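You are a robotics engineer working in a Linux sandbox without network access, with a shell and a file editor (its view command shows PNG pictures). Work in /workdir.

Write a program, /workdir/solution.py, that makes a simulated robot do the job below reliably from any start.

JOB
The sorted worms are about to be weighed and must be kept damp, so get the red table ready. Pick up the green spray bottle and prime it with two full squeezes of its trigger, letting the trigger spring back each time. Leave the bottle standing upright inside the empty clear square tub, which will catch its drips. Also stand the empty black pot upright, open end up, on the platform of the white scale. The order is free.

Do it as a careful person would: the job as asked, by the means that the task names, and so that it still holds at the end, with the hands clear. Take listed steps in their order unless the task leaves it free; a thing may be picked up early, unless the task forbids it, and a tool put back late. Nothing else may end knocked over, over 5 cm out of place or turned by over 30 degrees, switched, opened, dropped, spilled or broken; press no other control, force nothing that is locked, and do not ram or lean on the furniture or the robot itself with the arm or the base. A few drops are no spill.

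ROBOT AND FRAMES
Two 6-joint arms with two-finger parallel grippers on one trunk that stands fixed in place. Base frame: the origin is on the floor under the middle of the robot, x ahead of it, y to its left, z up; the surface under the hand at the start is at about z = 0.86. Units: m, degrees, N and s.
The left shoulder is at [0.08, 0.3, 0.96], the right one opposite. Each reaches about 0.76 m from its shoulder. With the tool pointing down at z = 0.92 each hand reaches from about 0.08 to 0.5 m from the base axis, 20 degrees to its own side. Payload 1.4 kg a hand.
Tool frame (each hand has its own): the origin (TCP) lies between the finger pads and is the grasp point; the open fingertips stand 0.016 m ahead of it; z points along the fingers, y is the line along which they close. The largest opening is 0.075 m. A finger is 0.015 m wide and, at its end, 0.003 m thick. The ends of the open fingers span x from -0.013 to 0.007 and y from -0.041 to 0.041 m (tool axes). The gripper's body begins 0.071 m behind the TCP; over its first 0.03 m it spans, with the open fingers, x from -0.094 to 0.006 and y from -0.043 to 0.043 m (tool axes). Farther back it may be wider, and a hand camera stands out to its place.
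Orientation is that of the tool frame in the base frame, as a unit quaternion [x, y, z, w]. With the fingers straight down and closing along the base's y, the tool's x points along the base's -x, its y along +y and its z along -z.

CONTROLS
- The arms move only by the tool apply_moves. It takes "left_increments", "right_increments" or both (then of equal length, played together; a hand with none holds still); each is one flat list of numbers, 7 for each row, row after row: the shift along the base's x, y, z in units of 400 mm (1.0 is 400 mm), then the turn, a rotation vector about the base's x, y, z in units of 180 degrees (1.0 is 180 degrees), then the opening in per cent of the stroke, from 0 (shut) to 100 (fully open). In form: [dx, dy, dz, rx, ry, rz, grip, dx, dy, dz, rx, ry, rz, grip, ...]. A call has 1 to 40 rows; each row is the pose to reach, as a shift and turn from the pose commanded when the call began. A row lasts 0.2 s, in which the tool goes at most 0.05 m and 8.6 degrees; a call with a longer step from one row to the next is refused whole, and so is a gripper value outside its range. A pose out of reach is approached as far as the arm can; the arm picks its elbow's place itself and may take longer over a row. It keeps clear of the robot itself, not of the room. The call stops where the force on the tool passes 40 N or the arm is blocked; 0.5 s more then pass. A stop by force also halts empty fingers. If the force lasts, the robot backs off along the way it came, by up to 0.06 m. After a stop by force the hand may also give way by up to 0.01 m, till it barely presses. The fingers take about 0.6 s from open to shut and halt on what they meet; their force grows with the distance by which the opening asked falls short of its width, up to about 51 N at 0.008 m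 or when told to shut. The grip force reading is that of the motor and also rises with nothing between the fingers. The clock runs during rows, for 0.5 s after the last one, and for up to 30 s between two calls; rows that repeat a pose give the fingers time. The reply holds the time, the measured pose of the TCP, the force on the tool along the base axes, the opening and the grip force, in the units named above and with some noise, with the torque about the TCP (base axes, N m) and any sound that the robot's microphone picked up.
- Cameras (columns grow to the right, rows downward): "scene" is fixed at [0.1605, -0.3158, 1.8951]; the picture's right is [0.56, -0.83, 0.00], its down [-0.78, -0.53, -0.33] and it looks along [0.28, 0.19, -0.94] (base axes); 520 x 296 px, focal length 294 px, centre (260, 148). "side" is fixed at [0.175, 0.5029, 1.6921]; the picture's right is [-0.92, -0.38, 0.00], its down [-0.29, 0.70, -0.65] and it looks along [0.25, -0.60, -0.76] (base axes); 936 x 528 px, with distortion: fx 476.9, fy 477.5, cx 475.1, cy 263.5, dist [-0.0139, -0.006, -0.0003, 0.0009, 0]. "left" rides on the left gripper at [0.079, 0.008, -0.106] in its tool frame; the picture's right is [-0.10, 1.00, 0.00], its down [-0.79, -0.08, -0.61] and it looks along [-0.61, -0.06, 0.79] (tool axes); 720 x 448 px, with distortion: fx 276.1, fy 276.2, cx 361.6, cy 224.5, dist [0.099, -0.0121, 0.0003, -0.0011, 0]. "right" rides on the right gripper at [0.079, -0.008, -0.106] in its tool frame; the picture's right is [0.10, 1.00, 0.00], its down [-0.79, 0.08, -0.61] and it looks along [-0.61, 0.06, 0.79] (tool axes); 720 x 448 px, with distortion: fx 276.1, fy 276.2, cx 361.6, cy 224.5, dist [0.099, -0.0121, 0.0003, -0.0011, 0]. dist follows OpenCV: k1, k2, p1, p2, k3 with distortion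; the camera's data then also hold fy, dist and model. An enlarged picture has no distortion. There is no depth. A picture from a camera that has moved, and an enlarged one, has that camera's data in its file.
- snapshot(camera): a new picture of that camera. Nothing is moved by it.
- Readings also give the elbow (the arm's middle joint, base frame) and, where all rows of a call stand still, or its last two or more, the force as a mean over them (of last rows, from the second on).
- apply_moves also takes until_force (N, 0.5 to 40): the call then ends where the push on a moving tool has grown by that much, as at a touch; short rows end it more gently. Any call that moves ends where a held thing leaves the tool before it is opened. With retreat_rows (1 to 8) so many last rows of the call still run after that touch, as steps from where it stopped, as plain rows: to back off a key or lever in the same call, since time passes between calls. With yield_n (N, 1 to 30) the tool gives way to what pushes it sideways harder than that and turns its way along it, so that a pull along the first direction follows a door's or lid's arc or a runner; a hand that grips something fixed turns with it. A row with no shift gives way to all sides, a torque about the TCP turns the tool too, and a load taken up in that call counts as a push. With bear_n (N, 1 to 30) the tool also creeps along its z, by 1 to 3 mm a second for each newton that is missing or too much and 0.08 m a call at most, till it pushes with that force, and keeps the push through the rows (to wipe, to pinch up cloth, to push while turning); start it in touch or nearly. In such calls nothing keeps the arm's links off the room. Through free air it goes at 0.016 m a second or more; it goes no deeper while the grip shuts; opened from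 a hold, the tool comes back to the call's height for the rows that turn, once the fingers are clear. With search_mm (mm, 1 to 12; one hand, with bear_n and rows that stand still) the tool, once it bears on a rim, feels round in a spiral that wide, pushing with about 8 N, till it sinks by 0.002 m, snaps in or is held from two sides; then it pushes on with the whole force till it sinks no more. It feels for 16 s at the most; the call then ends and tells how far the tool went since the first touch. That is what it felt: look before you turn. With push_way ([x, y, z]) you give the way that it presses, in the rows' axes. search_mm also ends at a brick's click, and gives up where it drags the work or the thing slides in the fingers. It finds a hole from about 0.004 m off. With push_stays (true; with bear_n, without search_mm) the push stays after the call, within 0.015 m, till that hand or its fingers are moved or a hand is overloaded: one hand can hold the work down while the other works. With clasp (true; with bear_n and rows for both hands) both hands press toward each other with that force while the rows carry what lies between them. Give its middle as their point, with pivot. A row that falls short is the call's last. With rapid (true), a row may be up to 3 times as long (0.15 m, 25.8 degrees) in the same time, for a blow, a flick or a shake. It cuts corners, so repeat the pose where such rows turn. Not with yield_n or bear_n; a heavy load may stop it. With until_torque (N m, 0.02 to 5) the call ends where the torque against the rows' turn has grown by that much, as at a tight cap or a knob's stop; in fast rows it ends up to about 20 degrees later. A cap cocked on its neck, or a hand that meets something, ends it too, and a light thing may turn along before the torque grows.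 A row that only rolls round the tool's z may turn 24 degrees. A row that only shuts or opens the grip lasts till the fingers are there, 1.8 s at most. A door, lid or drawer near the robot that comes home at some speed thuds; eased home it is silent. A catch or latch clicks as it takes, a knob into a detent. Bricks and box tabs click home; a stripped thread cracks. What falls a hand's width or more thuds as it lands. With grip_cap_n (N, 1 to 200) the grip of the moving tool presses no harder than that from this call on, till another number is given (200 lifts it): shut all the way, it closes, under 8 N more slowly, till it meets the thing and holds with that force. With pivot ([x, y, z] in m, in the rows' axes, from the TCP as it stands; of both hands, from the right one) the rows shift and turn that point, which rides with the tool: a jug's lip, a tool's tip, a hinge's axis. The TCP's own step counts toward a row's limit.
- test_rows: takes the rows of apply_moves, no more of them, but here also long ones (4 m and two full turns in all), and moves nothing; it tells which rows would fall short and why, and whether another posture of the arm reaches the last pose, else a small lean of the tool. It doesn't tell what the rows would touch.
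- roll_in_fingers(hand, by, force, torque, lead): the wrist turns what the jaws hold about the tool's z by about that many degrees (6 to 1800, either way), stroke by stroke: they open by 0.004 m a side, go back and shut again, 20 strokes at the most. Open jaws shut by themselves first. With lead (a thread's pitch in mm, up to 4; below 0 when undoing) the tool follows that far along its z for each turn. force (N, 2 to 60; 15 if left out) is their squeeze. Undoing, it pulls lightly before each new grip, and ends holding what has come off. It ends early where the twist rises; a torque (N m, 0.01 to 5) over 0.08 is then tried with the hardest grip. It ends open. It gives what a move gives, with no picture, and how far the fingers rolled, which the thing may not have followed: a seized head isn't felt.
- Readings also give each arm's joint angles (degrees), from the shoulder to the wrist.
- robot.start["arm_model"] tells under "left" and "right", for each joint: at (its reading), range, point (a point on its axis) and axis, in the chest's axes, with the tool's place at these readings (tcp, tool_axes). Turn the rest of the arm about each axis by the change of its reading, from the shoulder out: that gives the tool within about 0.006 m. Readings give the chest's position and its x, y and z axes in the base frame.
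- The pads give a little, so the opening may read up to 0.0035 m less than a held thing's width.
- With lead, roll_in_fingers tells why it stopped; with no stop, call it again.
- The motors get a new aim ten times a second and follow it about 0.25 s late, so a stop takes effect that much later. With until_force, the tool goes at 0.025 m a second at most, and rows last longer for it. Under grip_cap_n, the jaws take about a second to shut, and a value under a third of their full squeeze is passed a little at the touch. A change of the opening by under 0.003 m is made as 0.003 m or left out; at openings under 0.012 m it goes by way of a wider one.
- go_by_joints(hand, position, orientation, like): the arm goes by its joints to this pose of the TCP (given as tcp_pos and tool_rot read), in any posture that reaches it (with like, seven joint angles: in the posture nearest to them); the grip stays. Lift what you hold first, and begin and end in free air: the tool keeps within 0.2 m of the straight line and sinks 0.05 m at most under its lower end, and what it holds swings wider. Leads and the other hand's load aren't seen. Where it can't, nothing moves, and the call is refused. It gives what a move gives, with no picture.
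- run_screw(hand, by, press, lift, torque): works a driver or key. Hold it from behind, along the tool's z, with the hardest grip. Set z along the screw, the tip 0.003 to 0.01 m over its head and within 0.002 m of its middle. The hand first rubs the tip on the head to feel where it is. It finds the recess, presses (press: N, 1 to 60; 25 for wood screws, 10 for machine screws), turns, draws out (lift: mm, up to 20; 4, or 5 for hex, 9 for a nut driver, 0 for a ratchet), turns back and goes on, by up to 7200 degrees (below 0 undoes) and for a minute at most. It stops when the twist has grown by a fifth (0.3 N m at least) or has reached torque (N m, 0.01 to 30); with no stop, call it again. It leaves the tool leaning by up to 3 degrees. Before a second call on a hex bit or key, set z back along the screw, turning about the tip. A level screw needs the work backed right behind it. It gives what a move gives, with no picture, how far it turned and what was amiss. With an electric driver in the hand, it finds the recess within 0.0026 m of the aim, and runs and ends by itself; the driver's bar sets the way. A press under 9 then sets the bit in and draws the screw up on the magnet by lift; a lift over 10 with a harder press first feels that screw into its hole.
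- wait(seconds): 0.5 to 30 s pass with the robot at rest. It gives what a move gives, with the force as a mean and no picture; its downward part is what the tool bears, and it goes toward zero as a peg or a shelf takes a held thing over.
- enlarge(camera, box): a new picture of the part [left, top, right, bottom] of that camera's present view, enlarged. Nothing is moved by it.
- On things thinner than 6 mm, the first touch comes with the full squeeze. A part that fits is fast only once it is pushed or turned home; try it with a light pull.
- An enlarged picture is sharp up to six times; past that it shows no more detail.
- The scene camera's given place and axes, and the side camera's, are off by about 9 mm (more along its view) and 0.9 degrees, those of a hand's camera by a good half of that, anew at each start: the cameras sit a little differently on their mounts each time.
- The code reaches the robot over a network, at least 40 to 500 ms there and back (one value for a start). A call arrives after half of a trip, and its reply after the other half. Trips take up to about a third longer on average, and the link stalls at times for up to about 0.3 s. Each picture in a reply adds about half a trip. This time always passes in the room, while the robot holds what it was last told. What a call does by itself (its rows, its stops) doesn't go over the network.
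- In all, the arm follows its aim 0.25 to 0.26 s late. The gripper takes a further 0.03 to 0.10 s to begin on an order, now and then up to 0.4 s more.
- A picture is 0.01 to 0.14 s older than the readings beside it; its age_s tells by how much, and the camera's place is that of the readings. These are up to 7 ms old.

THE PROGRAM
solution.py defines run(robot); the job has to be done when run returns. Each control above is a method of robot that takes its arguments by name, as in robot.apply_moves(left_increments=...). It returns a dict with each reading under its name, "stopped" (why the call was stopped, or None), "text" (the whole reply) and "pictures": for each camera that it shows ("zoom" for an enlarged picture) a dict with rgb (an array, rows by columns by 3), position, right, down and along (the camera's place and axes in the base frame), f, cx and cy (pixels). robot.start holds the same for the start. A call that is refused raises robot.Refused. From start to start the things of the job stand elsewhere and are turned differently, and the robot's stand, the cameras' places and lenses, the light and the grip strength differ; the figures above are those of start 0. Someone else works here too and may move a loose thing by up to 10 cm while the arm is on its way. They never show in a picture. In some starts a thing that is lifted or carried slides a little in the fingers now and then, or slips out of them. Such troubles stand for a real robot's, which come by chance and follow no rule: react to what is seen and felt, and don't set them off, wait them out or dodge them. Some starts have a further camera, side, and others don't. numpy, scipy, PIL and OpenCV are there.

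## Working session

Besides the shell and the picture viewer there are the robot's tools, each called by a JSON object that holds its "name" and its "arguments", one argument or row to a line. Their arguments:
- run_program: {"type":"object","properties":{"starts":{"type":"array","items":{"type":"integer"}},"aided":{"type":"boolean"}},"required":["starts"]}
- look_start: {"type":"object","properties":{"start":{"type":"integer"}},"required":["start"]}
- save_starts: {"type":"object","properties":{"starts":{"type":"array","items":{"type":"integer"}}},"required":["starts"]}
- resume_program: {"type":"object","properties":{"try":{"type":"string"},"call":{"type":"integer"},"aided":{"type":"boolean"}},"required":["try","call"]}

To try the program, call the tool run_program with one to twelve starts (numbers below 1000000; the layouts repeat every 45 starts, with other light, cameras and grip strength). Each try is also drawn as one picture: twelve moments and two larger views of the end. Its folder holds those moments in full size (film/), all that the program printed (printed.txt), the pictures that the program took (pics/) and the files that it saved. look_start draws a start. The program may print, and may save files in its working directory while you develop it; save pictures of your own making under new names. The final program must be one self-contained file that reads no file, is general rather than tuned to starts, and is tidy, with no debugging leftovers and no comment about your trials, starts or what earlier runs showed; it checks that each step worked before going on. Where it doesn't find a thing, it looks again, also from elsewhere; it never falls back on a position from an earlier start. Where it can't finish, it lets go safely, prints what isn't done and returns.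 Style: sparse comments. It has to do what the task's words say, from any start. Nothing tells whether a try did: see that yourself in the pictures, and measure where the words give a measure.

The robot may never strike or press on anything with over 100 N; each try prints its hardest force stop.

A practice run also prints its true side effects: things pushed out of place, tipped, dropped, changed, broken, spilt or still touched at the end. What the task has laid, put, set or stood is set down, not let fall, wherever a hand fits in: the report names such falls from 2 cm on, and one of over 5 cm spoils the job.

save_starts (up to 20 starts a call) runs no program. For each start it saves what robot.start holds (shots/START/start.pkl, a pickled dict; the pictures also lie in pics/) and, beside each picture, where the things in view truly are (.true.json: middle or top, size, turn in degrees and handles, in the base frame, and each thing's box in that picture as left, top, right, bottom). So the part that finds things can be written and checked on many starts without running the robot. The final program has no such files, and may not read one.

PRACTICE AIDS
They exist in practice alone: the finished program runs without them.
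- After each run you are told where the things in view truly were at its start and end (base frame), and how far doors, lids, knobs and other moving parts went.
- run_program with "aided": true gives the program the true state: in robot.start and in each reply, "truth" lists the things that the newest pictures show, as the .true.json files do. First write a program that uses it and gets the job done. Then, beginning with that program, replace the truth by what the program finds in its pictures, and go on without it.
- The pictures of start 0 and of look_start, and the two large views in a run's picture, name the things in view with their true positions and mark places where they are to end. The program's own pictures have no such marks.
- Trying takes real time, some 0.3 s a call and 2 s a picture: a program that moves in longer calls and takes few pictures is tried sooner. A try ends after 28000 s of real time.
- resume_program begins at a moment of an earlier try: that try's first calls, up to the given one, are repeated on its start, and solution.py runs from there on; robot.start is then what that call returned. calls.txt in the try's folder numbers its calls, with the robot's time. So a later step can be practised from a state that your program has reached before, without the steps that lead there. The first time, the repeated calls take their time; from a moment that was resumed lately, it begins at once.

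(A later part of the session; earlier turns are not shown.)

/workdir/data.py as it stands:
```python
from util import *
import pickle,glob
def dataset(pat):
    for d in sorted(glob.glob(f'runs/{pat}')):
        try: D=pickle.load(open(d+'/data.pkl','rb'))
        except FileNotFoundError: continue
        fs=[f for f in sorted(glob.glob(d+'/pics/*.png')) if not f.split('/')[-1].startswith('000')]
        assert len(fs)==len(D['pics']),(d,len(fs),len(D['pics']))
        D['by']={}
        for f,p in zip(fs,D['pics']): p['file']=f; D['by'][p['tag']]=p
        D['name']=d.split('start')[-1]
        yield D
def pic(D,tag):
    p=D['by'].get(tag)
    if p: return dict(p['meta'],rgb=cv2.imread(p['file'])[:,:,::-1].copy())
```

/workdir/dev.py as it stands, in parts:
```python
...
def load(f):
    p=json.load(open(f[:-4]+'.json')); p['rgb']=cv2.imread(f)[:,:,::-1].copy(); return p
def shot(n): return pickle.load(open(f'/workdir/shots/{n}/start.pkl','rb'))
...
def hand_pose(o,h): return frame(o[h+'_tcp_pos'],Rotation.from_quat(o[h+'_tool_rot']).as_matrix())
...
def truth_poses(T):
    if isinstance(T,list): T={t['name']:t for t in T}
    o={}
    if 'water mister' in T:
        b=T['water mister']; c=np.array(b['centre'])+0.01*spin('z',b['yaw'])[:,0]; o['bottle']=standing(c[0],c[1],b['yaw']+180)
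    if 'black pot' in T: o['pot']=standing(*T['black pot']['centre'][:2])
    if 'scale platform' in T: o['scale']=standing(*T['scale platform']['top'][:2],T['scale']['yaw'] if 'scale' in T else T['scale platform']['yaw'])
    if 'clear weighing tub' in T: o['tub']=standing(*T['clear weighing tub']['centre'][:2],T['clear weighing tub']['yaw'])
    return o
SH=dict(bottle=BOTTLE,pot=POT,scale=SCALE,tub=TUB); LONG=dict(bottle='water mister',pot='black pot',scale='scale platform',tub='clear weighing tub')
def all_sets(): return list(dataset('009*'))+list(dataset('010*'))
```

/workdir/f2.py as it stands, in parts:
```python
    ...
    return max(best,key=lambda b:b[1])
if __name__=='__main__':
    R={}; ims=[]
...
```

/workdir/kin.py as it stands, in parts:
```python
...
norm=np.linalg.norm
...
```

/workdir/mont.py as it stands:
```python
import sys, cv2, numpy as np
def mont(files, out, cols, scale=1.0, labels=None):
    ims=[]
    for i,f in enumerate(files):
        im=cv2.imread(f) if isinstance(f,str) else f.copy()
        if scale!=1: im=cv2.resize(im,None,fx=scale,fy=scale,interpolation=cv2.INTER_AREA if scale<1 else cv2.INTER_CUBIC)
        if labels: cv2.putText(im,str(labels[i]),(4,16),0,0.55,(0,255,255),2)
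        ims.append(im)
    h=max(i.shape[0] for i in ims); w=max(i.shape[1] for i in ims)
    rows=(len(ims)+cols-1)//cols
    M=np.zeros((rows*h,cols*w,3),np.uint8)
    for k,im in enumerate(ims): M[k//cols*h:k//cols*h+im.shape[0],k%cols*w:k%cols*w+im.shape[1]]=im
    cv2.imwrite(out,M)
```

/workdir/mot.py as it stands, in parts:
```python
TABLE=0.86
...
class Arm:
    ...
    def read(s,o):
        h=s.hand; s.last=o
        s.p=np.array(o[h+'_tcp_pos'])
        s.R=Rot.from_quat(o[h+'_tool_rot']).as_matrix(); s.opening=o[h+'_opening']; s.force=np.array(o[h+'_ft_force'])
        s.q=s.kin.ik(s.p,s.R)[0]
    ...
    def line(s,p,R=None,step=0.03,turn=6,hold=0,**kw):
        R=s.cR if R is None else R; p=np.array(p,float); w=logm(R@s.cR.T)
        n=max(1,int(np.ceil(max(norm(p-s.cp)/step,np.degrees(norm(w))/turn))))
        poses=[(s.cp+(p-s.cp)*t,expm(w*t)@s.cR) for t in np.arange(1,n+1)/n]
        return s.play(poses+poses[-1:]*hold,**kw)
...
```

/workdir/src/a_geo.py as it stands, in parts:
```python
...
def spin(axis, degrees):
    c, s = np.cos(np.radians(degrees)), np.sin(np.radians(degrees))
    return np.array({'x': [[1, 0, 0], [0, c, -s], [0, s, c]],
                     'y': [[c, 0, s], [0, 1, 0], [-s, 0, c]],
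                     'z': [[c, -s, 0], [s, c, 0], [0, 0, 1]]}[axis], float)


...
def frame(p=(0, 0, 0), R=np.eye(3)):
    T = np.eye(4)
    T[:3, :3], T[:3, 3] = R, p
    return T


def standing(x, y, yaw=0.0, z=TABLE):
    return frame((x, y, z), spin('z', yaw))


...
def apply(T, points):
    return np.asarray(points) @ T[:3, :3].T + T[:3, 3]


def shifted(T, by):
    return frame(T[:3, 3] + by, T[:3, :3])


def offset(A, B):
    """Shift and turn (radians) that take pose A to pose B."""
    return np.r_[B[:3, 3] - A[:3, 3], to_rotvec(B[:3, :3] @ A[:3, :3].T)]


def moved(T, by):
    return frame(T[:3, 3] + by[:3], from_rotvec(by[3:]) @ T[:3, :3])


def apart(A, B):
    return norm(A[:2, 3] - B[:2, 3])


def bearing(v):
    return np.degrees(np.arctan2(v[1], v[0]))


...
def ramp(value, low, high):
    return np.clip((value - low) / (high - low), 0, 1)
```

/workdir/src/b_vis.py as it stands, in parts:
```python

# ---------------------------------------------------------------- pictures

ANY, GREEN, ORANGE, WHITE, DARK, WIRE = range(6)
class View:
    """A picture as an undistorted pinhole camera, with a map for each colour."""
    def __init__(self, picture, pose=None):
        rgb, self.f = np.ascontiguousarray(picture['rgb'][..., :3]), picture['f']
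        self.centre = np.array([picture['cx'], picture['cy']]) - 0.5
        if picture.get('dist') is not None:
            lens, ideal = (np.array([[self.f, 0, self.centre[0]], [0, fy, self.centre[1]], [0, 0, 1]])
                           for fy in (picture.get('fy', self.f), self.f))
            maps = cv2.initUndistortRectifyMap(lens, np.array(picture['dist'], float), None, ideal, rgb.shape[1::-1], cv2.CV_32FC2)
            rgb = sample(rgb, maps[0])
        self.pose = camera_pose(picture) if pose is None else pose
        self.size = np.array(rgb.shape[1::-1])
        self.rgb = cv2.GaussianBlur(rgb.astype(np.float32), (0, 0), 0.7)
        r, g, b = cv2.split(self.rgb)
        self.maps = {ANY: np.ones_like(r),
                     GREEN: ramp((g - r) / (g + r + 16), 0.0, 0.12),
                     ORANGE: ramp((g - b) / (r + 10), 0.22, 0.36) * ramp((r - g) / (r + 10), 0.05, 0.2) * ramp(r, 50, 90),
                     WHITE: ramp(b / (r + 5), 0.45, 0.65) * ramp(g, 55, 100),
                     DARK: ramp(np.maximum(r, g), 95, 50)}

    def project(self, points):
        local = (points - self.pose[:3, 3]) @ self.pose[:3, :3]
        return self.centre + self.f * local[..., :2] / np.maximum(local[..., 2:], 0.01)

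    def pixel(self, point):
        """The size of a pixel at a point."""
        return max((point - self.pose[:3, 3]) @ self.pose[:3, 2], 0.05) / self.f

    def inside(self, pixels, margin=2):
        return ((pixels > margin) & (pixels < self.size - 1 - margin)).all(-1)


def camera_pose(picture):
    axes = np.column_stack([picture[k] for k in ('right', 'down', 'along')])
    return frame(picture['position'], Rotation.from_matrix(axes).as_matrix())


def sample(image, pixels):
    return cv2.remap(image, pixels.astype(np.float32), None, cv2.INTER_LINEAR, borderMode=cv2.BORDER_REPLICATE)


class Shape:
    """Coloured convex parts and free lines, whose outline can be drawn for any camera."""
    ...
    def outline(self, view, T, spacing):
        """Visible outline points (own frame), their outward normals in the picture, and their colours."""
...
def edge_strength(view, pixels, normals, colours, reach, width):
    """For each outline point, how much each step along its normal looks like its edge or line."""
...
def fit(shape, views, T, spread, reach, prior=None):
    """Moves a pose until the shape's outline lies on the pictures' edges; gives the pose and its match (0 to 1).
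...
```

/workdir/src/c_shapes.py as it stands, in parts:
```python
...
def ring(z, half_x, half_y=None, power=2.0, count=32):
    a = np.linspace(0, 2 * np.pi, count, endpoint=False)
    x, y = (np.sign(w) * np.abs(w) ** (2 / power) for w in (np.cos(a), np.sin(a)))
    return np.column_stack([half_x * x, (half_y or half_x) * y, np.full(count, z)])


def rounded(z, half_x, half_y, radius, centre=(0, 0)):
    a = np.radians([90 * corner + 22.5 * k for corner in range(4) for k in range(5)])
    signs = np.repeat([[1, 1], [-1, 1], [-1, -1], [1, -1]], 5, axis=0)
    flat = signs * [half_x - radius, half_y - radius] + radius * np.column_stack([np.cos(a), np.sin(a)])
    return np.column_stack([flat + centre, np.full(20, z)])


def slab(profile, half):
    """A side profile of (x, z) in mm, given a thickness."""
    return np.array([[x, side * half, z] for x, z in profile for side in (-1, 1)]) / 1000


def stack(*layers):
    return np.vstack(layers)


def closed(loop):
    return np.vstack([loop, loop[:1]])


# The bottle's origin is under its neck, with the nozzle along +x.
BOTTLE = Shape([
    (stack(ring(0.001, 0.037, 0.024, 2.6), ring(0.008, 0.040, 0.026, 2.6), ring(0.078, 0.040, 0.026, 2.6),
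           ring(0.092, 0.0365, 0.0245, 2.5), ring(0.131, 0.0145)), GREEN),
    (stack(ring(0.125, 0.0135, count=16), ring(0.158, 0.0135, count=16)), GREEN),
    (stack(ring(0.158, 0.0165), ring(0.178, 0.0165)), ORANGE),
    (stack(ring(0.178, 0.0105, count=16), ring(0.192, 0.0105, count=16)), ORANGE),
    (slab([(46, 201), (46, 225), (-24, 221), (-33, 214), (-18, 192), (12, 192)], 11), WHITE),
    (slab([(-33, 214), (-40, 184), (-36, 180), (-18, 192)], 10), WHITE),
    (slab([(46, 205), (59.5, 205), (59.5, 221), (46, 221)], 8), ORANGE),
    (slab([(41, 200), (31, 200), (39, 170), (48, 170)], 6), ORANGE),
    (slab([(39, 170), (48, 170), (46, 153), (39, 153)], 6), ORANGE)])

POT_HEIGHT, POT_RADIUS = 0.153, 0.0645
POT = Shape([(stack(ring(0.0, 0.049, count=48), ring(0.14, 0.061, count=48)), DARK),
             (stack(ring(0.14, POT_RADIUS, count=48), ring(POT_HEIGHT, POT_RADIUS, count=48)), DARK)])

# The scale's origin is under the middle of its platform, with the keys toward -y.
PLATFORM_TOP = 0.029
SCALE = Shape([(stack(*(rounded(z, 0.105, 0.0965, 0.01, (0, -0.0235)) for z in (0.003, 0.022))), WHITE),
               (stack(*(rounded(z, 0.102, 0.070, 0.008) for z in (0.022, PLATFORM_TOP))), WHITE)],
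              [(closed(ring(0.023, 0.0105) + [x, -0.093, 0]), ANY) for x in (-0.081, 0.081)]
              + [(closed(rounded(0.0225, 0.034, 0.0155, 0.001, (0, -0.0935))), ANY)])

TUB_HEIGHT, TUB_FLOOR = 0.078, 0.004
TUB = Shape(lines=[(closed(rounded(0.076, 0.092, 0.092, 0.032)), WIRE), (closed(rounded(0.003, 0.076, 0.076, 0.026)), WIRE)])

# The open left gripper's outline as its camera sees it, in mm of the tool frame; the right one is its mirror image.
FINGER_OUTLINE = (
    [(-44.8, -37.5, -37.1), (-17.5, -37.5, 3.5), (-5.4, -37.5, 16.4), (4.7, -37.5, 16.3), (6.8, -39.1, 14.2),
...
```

View /workdir/view/a.png

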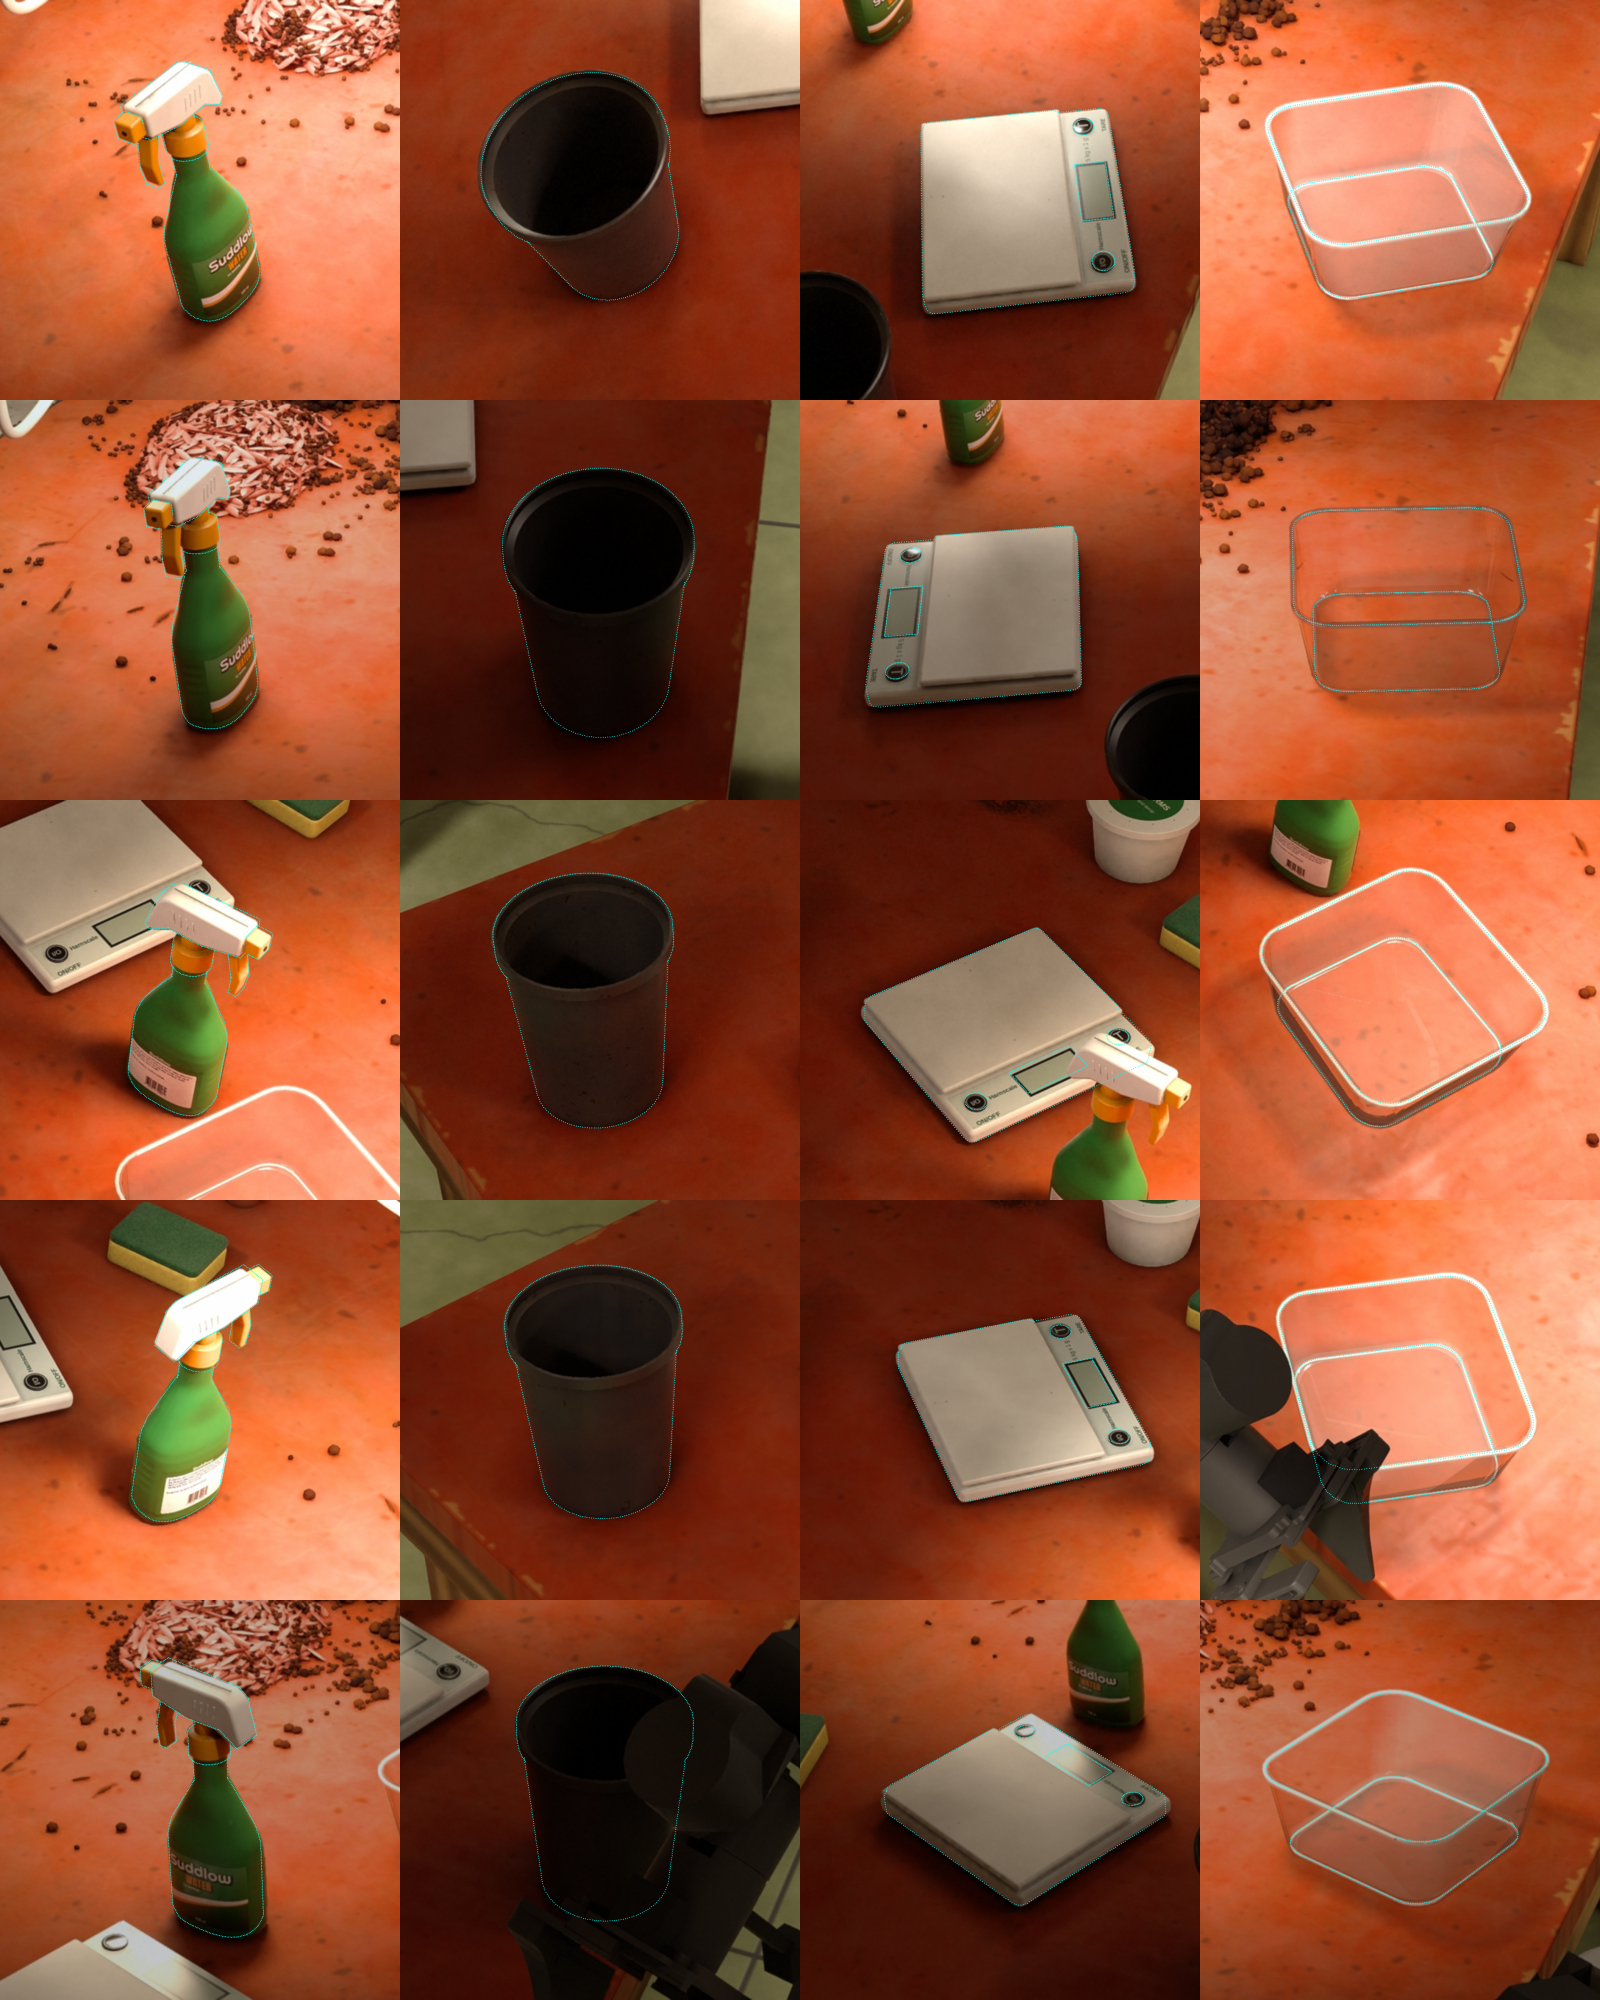

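```bash
cd /workdir; cat > g2.py <<'E'
from dev import *
def mk_bottle(p):
    m=p/1000
    return ([(stack(ring(m[0],m[1],m[2],p[3]/10),ring(0.008,m[4],m[5],p[3]/10),ring(m[6],m[4],m[5],p[3]/10),ring(m[7],m[8],m[9],p[10]/10),ring(m[11],m[12])),GREEN),
    (stack(ring(0.125,m[13],count=16),ring(m[14],m[13],count=16)),GREEN),
    (stack(ring(m[14],m[15]),ring(m[16],m[15])),ORANGE),
    (stack(ring(m[16],m[17],count=16),ring(0.192,m[17],count=16)),ORANGE),
    (stack(slab([p[18:20],p[20:22]],p[22]),slab([p[23:25],p[25:27]],p[27]),slab([p[28:30],p[30:32]],p[32])),WHITE),
    (stack(slab([p[25:27],p[33:35],p[35:37]],p[37]),slab([p[28:30]],p[32])),WHITE),
    (slab([(p[18],p[38]),(p[39],p[38]),(p[39],p[40]),(p[18],p[40])],p[41]),ORANGE),
    (slab([(p[42],200),(p[43],200),(p[44],p[46]),(p[45],p[46])],p[47]),ORANGE),
    (slab([(p[44],p[46]),(p[45],p[46]),(p[48],p[50]),(p[49],p[50])],p[47]),ORANGE)],[])
PB=np.array([1,37,24,26,40,26,78,92,36.5,24.5,25,131,14.5,13.5,158,16.5,178,10.5,46,201,46,225,10,-24,221,-33,214,11,-18,192,12,192,12,-40,184,-36,180,10,205,59.5,221,8,41,31,39,48,170,6,46,39,153.])
def mk_pot(p):
    m=p/1000
    return ([(stack(ring(0.0,m[0],count=48),ring(m[2],m[1],count=48)),DARK),(stack(ring(m[2],m[3],count=48),ring(m[4],m[5],count=48)),DARK)],[])
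PP=np.array([49,61,140,64.5,153,64.5])
def mk_scale(p):
    m=p/1000
    return ([(stack(*(rounded(z,m[0],m[1],m[2],(0,m[3])) for z in (m[4],m[5]))),WHITE),(stack(*(rounded(z,m[6],m[7],m[8]) for z in (m[5],0.029))),WHITE)],
      [(closed(ring(0.023,m[9])+[x,m[11],0]),ANY) for x in (-m[10],m[10])]+[(closed(rounded(0.0225,m[12],m[13],0.001,(0,m[14]))),ANY)])
PS=np.array([105,96.5,10,-23.5,3,22,102,70,8,10.5,81,-93,34,15.5,-93.5])
def mk_tub(p):
    m=p/1000
    return ([],[(closed(rounded(m[0],m[1],m[1],m[2])),WIRE),(closed(rounded(m[3],m[4],m[4],m[5])),WIRE)])
PT=np.array([76,92,32,3,76,26.])
def chains_px(pl,view,T):
    out=[]
    for pts,_ in pl[0]:
        u=view.project(apply(T,pts)); h=cv2.convexHull(u.astype(np.float32),returnPoints=False)[:,0]; out.append(u[np.r_[h,h[0]]])
    return out+[view.project(apply(T,pts)) for pts,_ in pl[1]]
def sdist(ch,u):
    a=ch[:-1]; d=np.diff(ch,axis=0); L=(d**2).sum(1)+1e-12; e=u[:,None]-a; t=np.clip((e*d).sum(2)/L,0,1); r=e-t[...,None]*d; D=norm(r,axis=2); i=D.argmin(1); k=np.arange(len(u))
    return D[k,i]*np.sign(r[k,i,0]*d[i,1]-r[k,i,1]*d[i,0])
def refine(name,mk,p0,tags,sp=2.0):
    items=[]
    for D in all_sets():
        P=truth_poses(D['truth'])
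        for tag,h in tags:
            pc=pic(D,tag)
            if pc is None: continue
            if h:
                v=View(pc,frame(*D['by'][tag]['pose'][h][:2])@MOUNT[D['name'],h]); spread=(.015,.015,.015,4,4,4)
                T,sc=max((fit(Shape(*mk(p0)),[v],shifted(P[name],t),spread,0.012,prior=P[name]) for t in itertools.product((-.015,0,.015),repeat=3)),key=lambda b:b[1])
            else:
                v=View(pc); spread=(.018,.018,.014,.8,.8,1); T,sc=fit(Shape(*mk(p0)),[v],P[name],spread,0.03)
            if sc>.25: items.append([v,T,P[name],np.r_[spread[:3],np.radians(spread[3:])],D['name']+tag])
    p=p0.copy()
    for it in range(5):
        pl=mk(p); sh=Shape(*pl); n=len(p); H=np.zeros((n+6*len(items),)*2); g=np.zeros(len(H)); rr=[]
        pls=[mk(p+0.05*e) for e in np.eye(n)]
        for k,(v,T,P,sg,_) in enumerate(items):
            px=v.pixel(apply(T,sh.middle)); X,nn,c=sh.outline(v,T,3); u=v.project(apply(T,X)); ch=chains_px(pl,v,T)
            idx=np.argmin([abs(sdist(x,u)) for x in ch],axis=0); jit=np.random.rand(len(u),1)-.5; u=u+jit*nn
            st=edge_strength(v,u,nn,c,6,int(np.clip(.004/px,2,8)))*np.exp(-np.arange(-6,7)**2/(2*(4-.5*it)**2)); ok=st.max(1)>.15
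            m=(u+(st.argmax(1)-6)[:,None]*nn)[ok]; idx=idx[ok]
            def res(pl,T): return np.concatenate([sdist(x,m[idx==j]) for j,x in enumerate(chains_px(pl,v,T))])
            r=res(pl,T); w=1/(1+(r/1.2)**2)/4; rr.append(r)
            J=np.column_stack([(res(q,T)-r)/.05 for q in pls]+[(res(pl,moved(T,2e-5*e))-r)/2e-5 for e in np.eye(6)])
            ix=np.r_[np.arange(n),n+6*k+np.arange(6)]; H[np.ix_(ix,ix)]+=J.T@(J*w[:,None]); g[ix]-=J.T@(w*r)
        pr=np.r_[np.full(n,sp),np.concatenate([i[3] for i in items])]**-2.; H+=np.diag(pr); g-=pr*np.r_[p-p0,np.concatenate([offset(i[2],i[1]) for i in items])]
        d=np.linalg.solve(H,g); p+=d[:n]
        for i,e in zip(items,d[n:].reshape(-1,6)): i[1]=moved(i[1],e)
    print(name,len(items),np.median(abs(np.concatenate(rr))),np.mean([offset(i[2],i[1]) for i in items],0)); print(p.round(1).tolist())
    pickle.dump((p,[(i[4],i[1]) for i in items]),open(f'view/ref_{name}.pkl','wb'))
def fingers_for(h,M):
    return Shape(lines=[(apply(inv(M),np.array(c)*[.001,.001 if h=='left' else -.001,.001]),ANY) for c in FINGER_OUTLINE])
try: MOUNT=pickle.load(open('view/mounts.pkl','rb'))
except FileNotFoundError:
    MOUNT={}
    for D in all_sets():
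        s=shot(int(D['name']))
        for h in('left','right'):
            p=s['pictures'][h]; M=inv(hand_pose(s,h))@camera_pose(p); v=View(p,np.eye(4))
            T,sc=max((fit(fingers_for(h,M),[v],frame(t),(.004,.004,.008,.4,.4,.4),0.006,prior=np.eye(4)) for t in itertools.product((-.007,0,.007),(-.007,0,.007),(-.012,0,.012))),key=lambda b:b[1])
            MOUNT[D['name'],h]=M@inv(T)
    pickle.dump(MOUNT,open('view/mounts.pkl','wb'))
if __name__=='__main__':
    Z=lambda k:[(c+':'+LONG[k],None) for c in('scene','side')]
    if sys.argv[1]=='a': refine('bottle',mk_bottle,PB,Z('bottle')+[('head','right'),('neck','right')])
    else:
        refine('pot',mk_pot,PP,Z('pot')+[('pot','left')]); refine('scale',mk_scale,PS,Z('scale')); refine('tub',mk_tub,PT,Z('tub'))
E
export OMP_NUM_THREADS=1 OPENBLAS_NUM_THREADS=1; python3 -c "import g2"; (python3 g2.py a & python3 g2.py b; wait)
```

```text
pot 42 0.4083895697868211 [ 0.001   0.0001  0.0019  0.0024 -0.0016 -0.0003]
[49.4, 60.1, 141.7, 64.6, 152.3, 65.0]
scale 30 0.3108938513857913 [-0.0033 -0.0014 -0.0004  0.0029  0.0029  0.0005]
[104.3, 96.1, 6.6, -22.9, 7.5, 19.5, 101.5, 69.3, 3.5, 10.0, 80.2, -91.3, 33.8, 14.6, -93.2]
tub 30 0.2944521548096509 [-0.0039  0.0033  0.0009 -0.0002  0.0032 -0.0001]
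[77.4, 93.4, 31.1, 2.6, 76.1, 24.4]
bottle 58 0.40743494056649204 [ 0.      0.0005  0.0017  0.0082 -0.0007 -0.0055]
[3.6, 37.6, 24.4, 29.1, 40.1, 24.4, 77.0, 87.7, 37.6, 23.0, 26.0, 133.7, 14.6, 13.2, 161.6, 16.3, 179.9, 11.0, 44.1, 203.3, 42.8, 223.4, 11.1, -22.4, 219.9, -31.5, 213.4, 11.3, -15.7, 191.8, 12.2, 193.9, 11.8, -39.4, 184.4, -33.3, 180.8, 11.1, 205.8, 57.6, 220.6, 7.4, 40.2, 31.3, 39.8, 46.7, 173.3, 6.3, 43.5, 38.6, 155.1]
```

```bash
cd /workdir; python3 - <<'E'
s=open('src/c_shapes.py').read()
a=s.index("BOTTLE = Shape(["); b=s.index("# The open left gripper")
s=s[:a]+'''BOTTLE = Shape([
    (stack(ring(0.003, 0.0376, 0.0244, 2.9), ring(0.008, 0.040, 0.0244, 2.9), ring(0.077, 0.040, 0.0244, 2.9),
           ring(0.0877, 0.0376, 0.023, 2.6), ring(0.1337, 0.0146)), GREEN),
    (stack(ring(0.125, 0.0132, count=16), ring(0.1616, 0.0132, count=16)), GREEN),
    (stack(ring(0.1616, 0.0163), ring(0.18, 0.0163)), ORANGE),
    (stack(ring(0.18, 0.011, count=16), ring(0.193, 0.011, count=16)), ORANGE),
    (slab([(44, 203.3), (43, 223.4), (-22.4, 220), (-31.5, 213.4), (-15.7, 191.8), (12.2, 194)], 11.3), WHITE),
    (slab([(-31.5, 213.4), (-39.4, 184.4), (-33.3, 180.8), (-15.7, 191.8)], 11.2), WHITE),
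    (slab([(44, 205.8), (57.6, 205.8), (57.6, 220.6), (44, 220.6)], 7.4), ORANGE),
    (slab([(40.2, 201), (31.3, 201), (39.8, 173.3), (46.7, 173.3)], 6.3), ORANGE),
    (slab([(39.8, 173.3), (46.7, 173.3), (43.5, 155), (38.6, 155)], 6.3), ORANGE)])

POT_HEIGHT, POT_RADIUS = 0.1523, 0.0648
POT = Shape([(stack(ring(0.0, 0.0494, count=48), ring(0.1417, 0.0601, count=48)), DARK),
             (stack(ring(0.1417, POT_RADIUS, count=48), ring(POT_HEIGHT, POT_RADIUS, count=48)), DARK)])

# The scale's origin is under the middle of its platform, with the keys toward -y.
PLATFORM_TOP = 0.029
SCALE = Shape([(stack(*(rounded(z, 0.1043, 0.096, 0.0066, (0, -0.023)) for z in (0.0075, 0.0195))), WHITE),
               (stack(*(rounded(z, 0.1015, 0.0693, 0.0035) for z in (0.0195, PLATFORM_TOP))), WHITE)],
              [(closed(ring(0.023, 0.010) + [x, -0.0913, 0]), ANY) for x in (-0.0802, 0.0802)]
              + [(closed(rounded(0.0225, 0.0338, 0.0146, 0.001, (0, -0.0932))), ANY)])

TUB_HEIGHT, TUB_FLOOR = 0.079, 0.004
TUB = Shape(lines=[(closed(rounded(0.0774, 0.0934, 0.0934, 0.031)), WIRE),
                   (closed(rounded(0.0026, 0.076, 0.076, 0.0244)), WIRE)])

'''+s[b:]
open('src/c_shapes.py','w').write(s)
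E
cat > g3.py <<'E'
from g2 import *
S={}
for D in all_sets():
    for name in('bottle','pot','scale'):
        R=dict(pickle.load(open(f'view/ref_{name}.pkl','rb'))[1])
        for tag in D['by']:
            if D['name']+tag not in R: continue
            T=R[D['name']+tag]; h={'head':'right','neck':'right','pot':'left'}.get(tag)
            v=View(pic(D,tag),frame(*D['by'][tag]['pose'][h][:2])@MOUNT[D['name'],h] if h else None)
            X,n,c=SH[name].outline(v,T,3); u=v.project(apply(T,X)); ok=v.inside(u,6); u,n,c=u[ok],n[ok],c[ok]
            rgb=sample(v.rgb,u[:,None]+np.array([-3,4])[:,None]*n[:,None])
            for k in set(c): S.setdefault((k,bool(h)),[]).append(rgb[c==k])
S={k:np.vstack(v) for k,v in S.items()}; pickle.dump(S,open('view/col.pkl','wb'))
ims=[];lab=[]
for k in sorted(S):
    if k[0]==0: continue
    for mode in (0,1):
        im=np.full((380,380,3),255,np.uint8); A=S[k][np.random.permutation(len(S[k]))[:4000]]
        for a in A:
            for j,col in((1,(0,0,255)),(0,(255,0,0))):
                r,g,b=a[j]+4
                x,y=(g/r/1.8,b/r/1.2) if mode==0 else (g/r/1.8,max(r,g)/260)
                cv2.circle(im,(int(x*380),int(379-y*380)),0,col,-1)
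        for t in (.5,1,1.5): cv2.line(im,(int(t/1.8*380),0),(int(t/1.8*380),380),(0,160,0))
        for t in ((.3,.6,.9) if mode==0 else (50,100,150)): y=int(379-t/(1.2 if mode==0 else 260)*380); cv2.line(im,(0,y),(380,y),(0,160,0))
        cv2.putText(im,f"{'. green orange white dark'.split()[k[0]]} {'hand' if k[1] else 'fixed'} g/r vs {'b/r' if mode==0 else 'V'}",(5,15),0,.5,(0,0,0)); ims.append(im)
mont(ims,'view/a.png',4)
E
python3 g3.py
```

```text
(no output)
```

View /workdir/view/a.png

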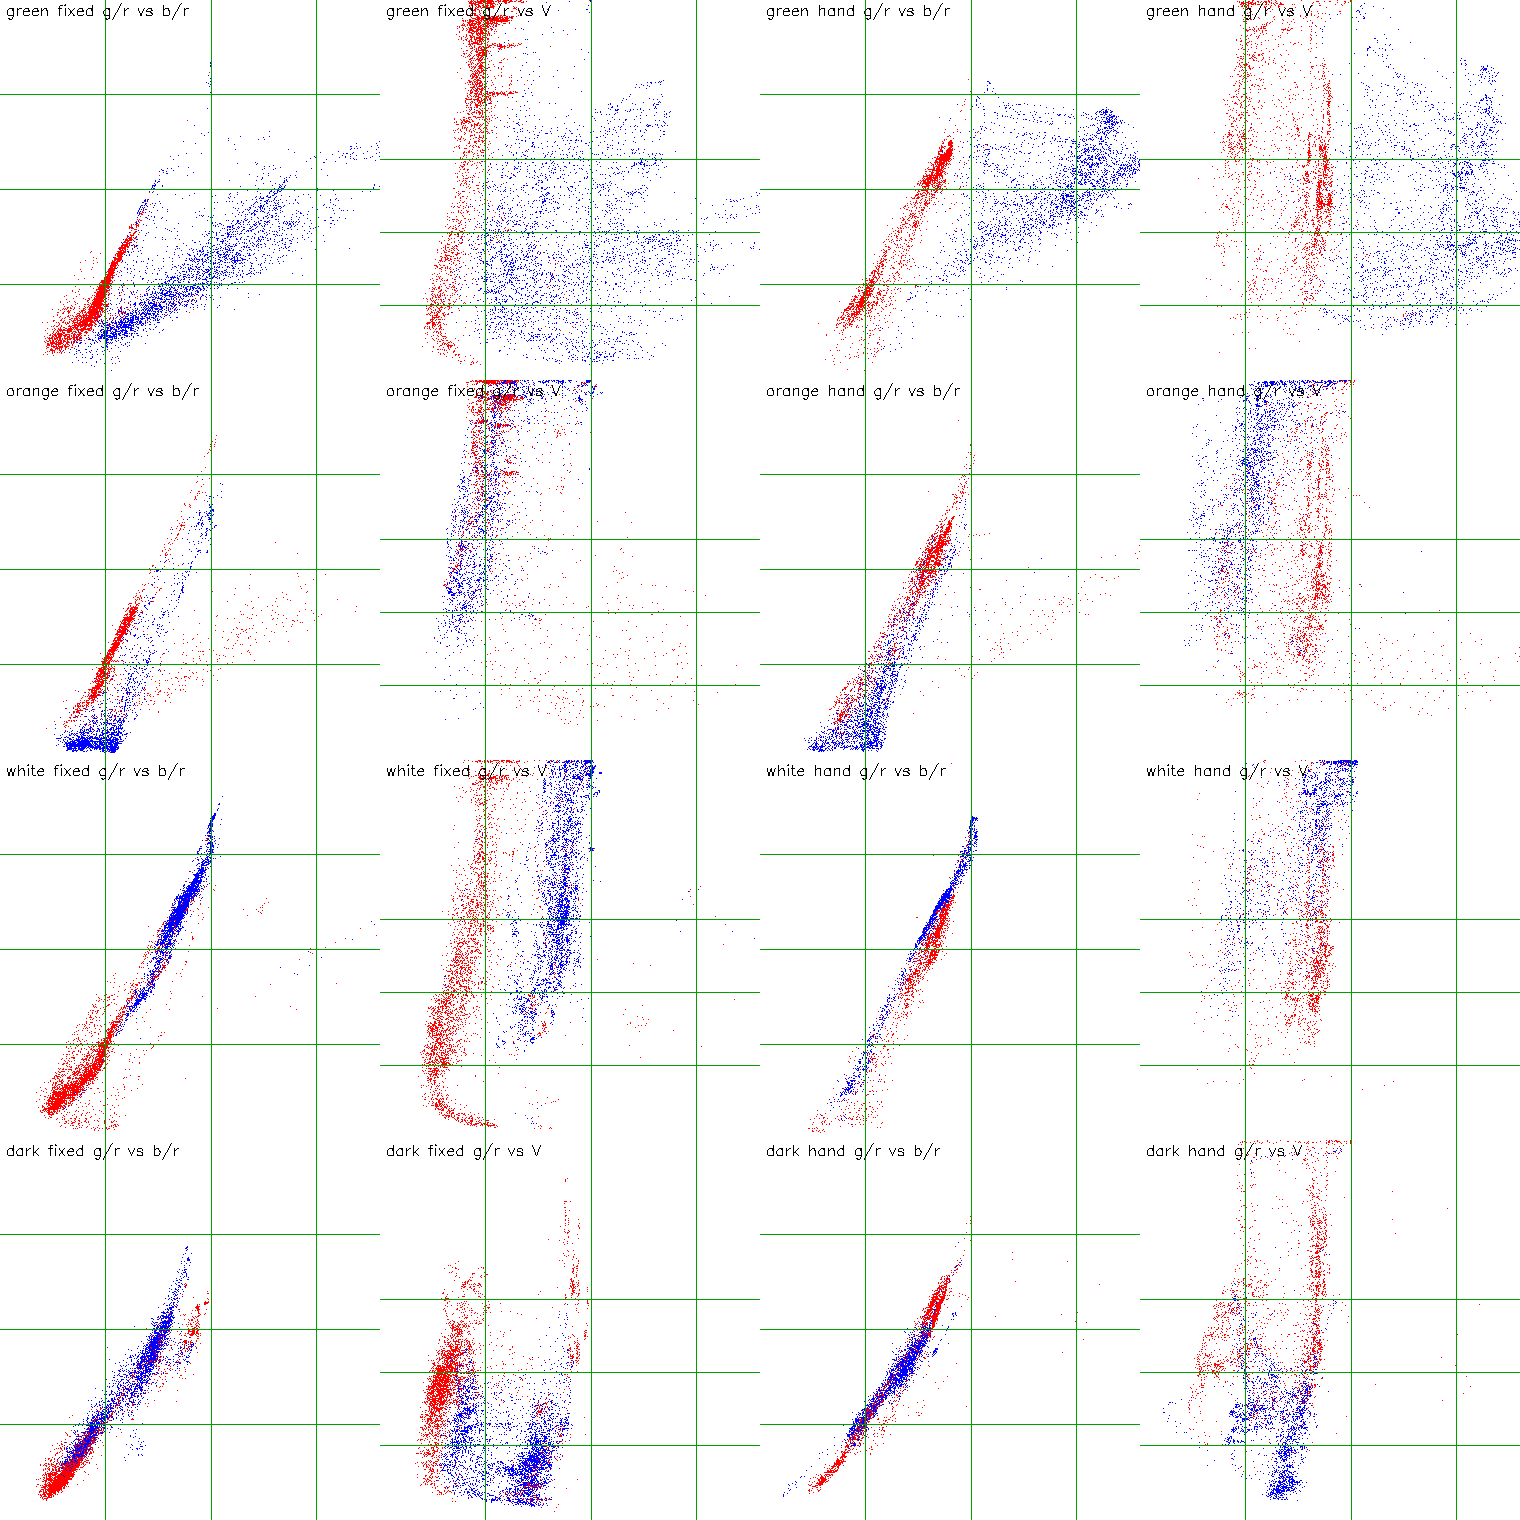

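```bash
cd /workdir; python3 - <<'E'
s=open('src/b_vis.py').read()
a=s.index("        r, g, b = cv2.split"); b=s.index("    def project(")
s=s[:a]+'''        r, g, b = cv2.split(self.rgb + 4)
        light, green, blue = np.maximum(r, g), g / r, b / r
        yellow = green - 0.28 - 0.74 * blue
        pale = b / (r + 26)
        ridge = ramp(pale - cv2.morphologyEx(pale, cv2.MORPH_OPEN, np.ones((5, 5))), 0.012, 0.045)
        self.maps = {
            GREEN: ramp(yellow, 0.1, 0.4) * ramp(green, 0.5, 0.9),
            ORANGE: (np.maximum(ramp(yellow, 0.03, 0.13), ramp(blue, 0.14, 0.07))
                     * ramp(r, 70, 110) * ramp(green, 1.0, 0.8) * ramp(blue, 0.5, 0.3)),
            WHITE: ramp(blue, 0.35, 0.55) * ramp(light, 55, 95) * ramp(yellow, 0.2, 0.1),
            DARK: ramp(light, 120, 50) * ramp(green, 0.28, 0.45),
            WIRE: cv2.dilate(ridge, np.ones((3, 3)))}

'''+s[b:]
s+='''
def scan(shape, view, T, shifts, step):
    """How well the outline parts the picture's colours when the pose is shifted by each of shifts."""
    size = view.pixel(apply(T, shape.middle))
    points, normals, colours = shape.outline(view, T, max(2.5, 0.008 / size))
    pixels = view.project(apply(T, points) + shifts[:, None])
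    seen = view.inside(pixels) & (colours != ANY)
    across, scores = normals * max(1.5, 0.5 * step / size), np.zeros(pixels.shape[:2])
    for colour in set(colours) - {ANY}:
        pick, image = colours == colour, view.maps[colour]
        at, side = pixels[:, pick], across[pick]
        if colour == WIRE:
            scores[:, pick] = sample(image, at) - (sample(image, at - 3 * side) + sample(image, at + 3 * side)) / 2
        else:
            scores[:, pick] = sample(image, at - side) - sample(image, at + side)
    return (scores * seen).sum(1) / np.maximum(seen.sum(1), 0.6 * len(points) + 1)


def grid(half, step, heights=(0.0,)):
    line = np.arange(-half, half + 1e-6, step)
    return np.array(list(itertools.product(line, line, heights)))


def likely_places(shape, view, low, high, z, yaws, count):
    """The best few upright poses within a rectangle of the table."""
    found, shifts = [], grid(0.06, 0.008)
    for x, y in itertools.product(*(np.arange(a + 0.06, b + 0.06, 0.12) for a, b in zip(low, high))):
        if view.inside(view.project(apply(standing(x, y, 0, z), shape.middle)), -30):
            for yaw in yaws:
                scores = scan(shape, view, standing(x, y, yaw, z), shifts, 0.008)
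                found.append((scores.max(), shifted(standing(x, y, yaw, z), shifts[scores.argmax()])))
    places = []
    for score, T in sorted(found, key=lambda item: -item[0]):
        if len(places) < count and score > 0.04 and all(apart(T, other) > 0.04 for other in places):
            places.append(T)
    return places


def best_fit(shape, views, starts, spread, reach, prior=None):
    return max((fit(shape, views, T, spread, reach, prior) for T in starts), key=lambda item: item[1])


def turned(T, degrees):
    return T @ frame(R=spin('z', degrees))


def on_level(view, shape, T, z):
    """Slides a pose along the line of sight until its base is at height z."""
    ray = apply(T, shape.middle) - view.pose[:3, 3]
    return standing(*(T[:3, 3] + ray * (z - T[2, 3]) / ray[2])[:2], bearing(T[:, 0]), z)

'''
open('src/b_vis.py','w').write(s)
s=open('src/c_shapes.py').read()
a=s.index("# The scale's origin"); b=s.index("TUB_HEIGHT")
s=s[:a]+'''# The scale's origin is under the middle of its body, with the keys toward -y.
PLATFORM = np.array([0.0, 0.023, 0.029])
SCALE = Shape([(stack(*(rounded(z, 0.1043, 0.096, 0.0066) for z in (0.0075, 0.0195))), WHITE),
               (stack(*(rounded(z, 0.1015, 0.0693, 0.0035, PLATFORM[:2]) for z in (0.0195, PLATFORM[2]))), WHITE)],
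              [(closed(ring(0.023, 0.010) + [x, -0.0683, 0]), ANY) for x in (-0.0802, 0.0802)]
              + [(closed(rounded(0.0225, 0.0338, 0.0146, 0.001, (0, -0.0702))), ANY)])

'''+s[b:]
open('src/c_shapes.py','w').write(s)
s=open('dev.py').read()
s=s.replace("else T['scale platform']['yaw'])","else T['scale platform']['yaw'])@frame((0,-.023,0))")
open('dev.py','w').write(s)
E
cat > h1.py <<'E'
from dev import *
YAWS=dict(bottle=range(0,360,90),pot=[0],scale=range(0,90,10),tub=range(0,90,10))
TURNS=dict(bottle=range(0,360,45),pot=[0],scale=range(0,360,90),tub=[0])
PER=dict(bottle=360,pot=1,scale=360,tub=90)
def coarse(k,v):
    c=likely_places(SH[k],v,(0.25,-0.65),(0.95,0.75),TABLE,YAWS[k],5)
    return [best_fit(SH[k],[v],[turned(T,a) for a in TURNS[k]],(.02,.02,.003,.3,.3,20),0.012) for T in c]
def report(name,cam,v,P):
    s=f'{name:3} {cam:5}'
    for k in SH:
        t=time.time(); c=coarse(k,v)
        if k not in P: continue
        good=[(sc,T,i) for i,(T,sc) in enumerate(c) if apart(T,P[k])<.05]; bad=max([sc for T,sc in c if apart(T,P[k])>=.05]+[0])
        if good:
            sc,T,i=max(good,key=lambda g:g[0]); dy=(bearing(T[:,0])-bearing(P[k][:,0])+PER[k]/2)%PER[k]-PER[k]/2
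            s+=f' |{"!" if sc<bad else " "}{k[:3]} #{i} {sc:.2f}/{bad:.2f} {apart(T,P[k])*1000:2.0f} {dy:4.0f}'
        else: s+=f' |!{k[:3]} -- ----/{bad:.2f}        '
    print(s,flush=True)
if __name__=='__main__':
    cam=sys.argv[1]; t0=time.time()
    for D in all_sets(): report(D['name'],cam,View(pic(D,cam)),truth_poses(D['truth']))
    print(time.time()-t0)
E
export OMP_NUM_THREADS=1 OPENBLAS_NUM_THREADS=1; (python3 h1.py scene >view/o1 & python3 h1.py side >view/o2; wait); cat view/o1 view/o2
```

```text
0   scene | bot #0 0.73/0.46 19   -1 | pot #0 0.71/0.38 15   -0 | sca #0 0.93/0.59 19    1 | tub #0 0.92/0.25 20    0
1   scene | bot #0 0.58/0.35 17    7 | pot #0 0.73/0.44 13   -0 | sca #1 0.95/0.70 12   -0 | tub #0 0.83/0.26 21   -1
4   scene | bot #0 0.57/0.37 18   -8 | pot #0 0.60/0.32 17    0 | sca #0 0.94/0.64 15   -0 | tub #0 0.81/0.32 24    1
12  scene | bot #0 0.54/0.38  9   -1 | pot #0 0.62/0.25  3    0 | sca #0 0.87/0.50  6   -0 | tub #0 0.76/0.38  9   -1
14  scene |!bot -- ----/0.68         |!pot -- ----/0.75         |!sca #3 0.48/0.77 14   80 |!tub #2 0.33/0.84 29    3
2   scene | bot #0 0.65/0.32 11    0 | pot #0 0.73/0.41  8    0 | sca #0 0.96/0.72  9    0 | tub #0 0.89/0.40  9   -1
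21  scene |!bot #0 0.44/0.44 19    3 | pot #0 0.67/0.39 15    0 | sca #0 0.93/0.48 18    0 | tub #0 0.68/0.33 19    1
27  scene | bot #2 0.44/0.33 16   -4 | pot #0 0.69/0.35 19   -0 | sca #0 0.85/0.31 19   -1 | tub #0 0.57/0.19 27   -2
3   scene | bot #0 0.72/0.37 12   -3 | pot #0 0.70/0.23  8    0 | sca #1 0.93/0.68  7   -0 | tub #0 0.91/0.39 11    0
31  scene | bot #0 0.57/0.26 19   -2 | pot #0 0.77/0.43 16    0 | sca #0 0.90/0.42 15    0 | tub #0 0.54/0.36 12   -1
44  scene | bot #0 0.61/0.34 10    7 | pot #0 0.78/0.31  8    0 | sca #0 0.95/0.57 10    0 | tub #0 0.92/0.40  9   -1
52  scene | bot #0 0.57/0.35 21   -2 | pot #0 0.57/0.22 19   -0 | sca #0 0.90/0.70 16    0 | tub #0 0.68/0.26 23    1
7   scene | bot #2 0.60/0.39 15    5 | pot #0 0.62/0.37 22    0 | sca #0 0.92/0.47 23   -0 | tub #0 0.92/0.26 12   -0
8   scene | bot #0 0.54/0.41 19   -3 | pot #0 0.74/0.42 24    0 | sca #0 0.79/0.62 24   -1 | tub #0 0.83/0.41 25    0
9   scene | bot #0 0.74/0.24 15   -4 |!pot -- ----/0.74         | sca #0 0.95/0.66 13   -0 | tub #0 0.91/0.38 16   -1
77.27579665184021
0   side  | bot #0 0.61/0.22  9   -4 | pot #0 0.58/0.21  5    0 | sca #0 0.95/0.53  6    1 | tub #0 0.86/0.41 11    1
1   side  | bot #0 0.61/0.26  1    2 | pot #0 0.59/0.28  2   -0 | sca #0 0.89/0.41  1   -1 | tub #0 0.63/0.27  4   -1
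4   side  | bot #0 0.61/0.41  8    0 | pot #0 0.72/0.34  9   -0 | sca #0 0.89/0.45  9   -0 | tub #0 0.86/0.34  8    1
12  side  | bot #0 0.73/0.23  7    2 | pot #0 0.77/0.33  5   -0 | sca #0 0.96/0.47  5    0 | tub #0 0.86/0.36  5    0
14  side  | bot #0 0.58/0.26  1   -2 | pot #0 0.39/0.27  5   -0 | sca #0 0.76/0.53  5   -0 | tub #0 0.84/0.29  3    1
2   side  | bot #0 0.82/0.29  8   -0 | pot #0 0.61/0.31 11    0 | sca #0 0.95/0.49 10    1 | tub #0 0.92/0.47  4    0
21  side  | bot #0 0.61/0.27 14   -1 | pot #0 0.62/0.21 14   -0 | sca #0 0.97/0.61 12    1 | tub #0 0.84/0.36 16    0
27  side  | bot #0 0.59/0.29  3   -1 | pot #0 0.69/0.25  9    0 | sca #0 0.87/0.55  4    1 | tub #0 0.83/0.24  4    0
3   side  | bot #0 0.80/0.31  9   -0 | pot #0 0.73/0.34  6   -0 | sca #0 0.96/0.46  8    0 | tub #0 0.92/0.37  7    0
31  side  | bot #0 0.59/0.22 11   -2 | pot #0 0.64/0.29  9    0 | sca #1 0.90/0.53  7    0 | tub #0 0.69/0.23 11    0
44  side  | bot #0 0.54/0.29 11   -2 | pot #0 0.57/0.24  7   -0 | sca #0 0.88/0.49  3   -0 | tub #0 0.74/0.37 10   -1
52  side  | bot #0 0.60/0.28 13   -0 | pot #0 0.65/0.33 10    0 | sca #0 0.91/0.41 12    1 | tub #0 0.74/0.27 15    1
7   side  | bot #0 0.57/0.29 14   -1 | pot #0 0.50/0.27  9   -0 | sca #0 0.88/0.32  7    0 | tub #0 0.67/0.30 15    0
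8   side  | bot #0 0.53/0.29  9   -0 | pot #0 0.61/0.29 11   -0 | sca #0 0.80/0.53  8    1 | tub #0 0.93/0.35 15    1
9   side  | bot #0 0.67/0.42 11   -0 |!pot -- ----/0.60         | sca #0 0.95/0.67 10   -1 | tub #0 0.90/0.36 17   -1
86.71551990509033
```

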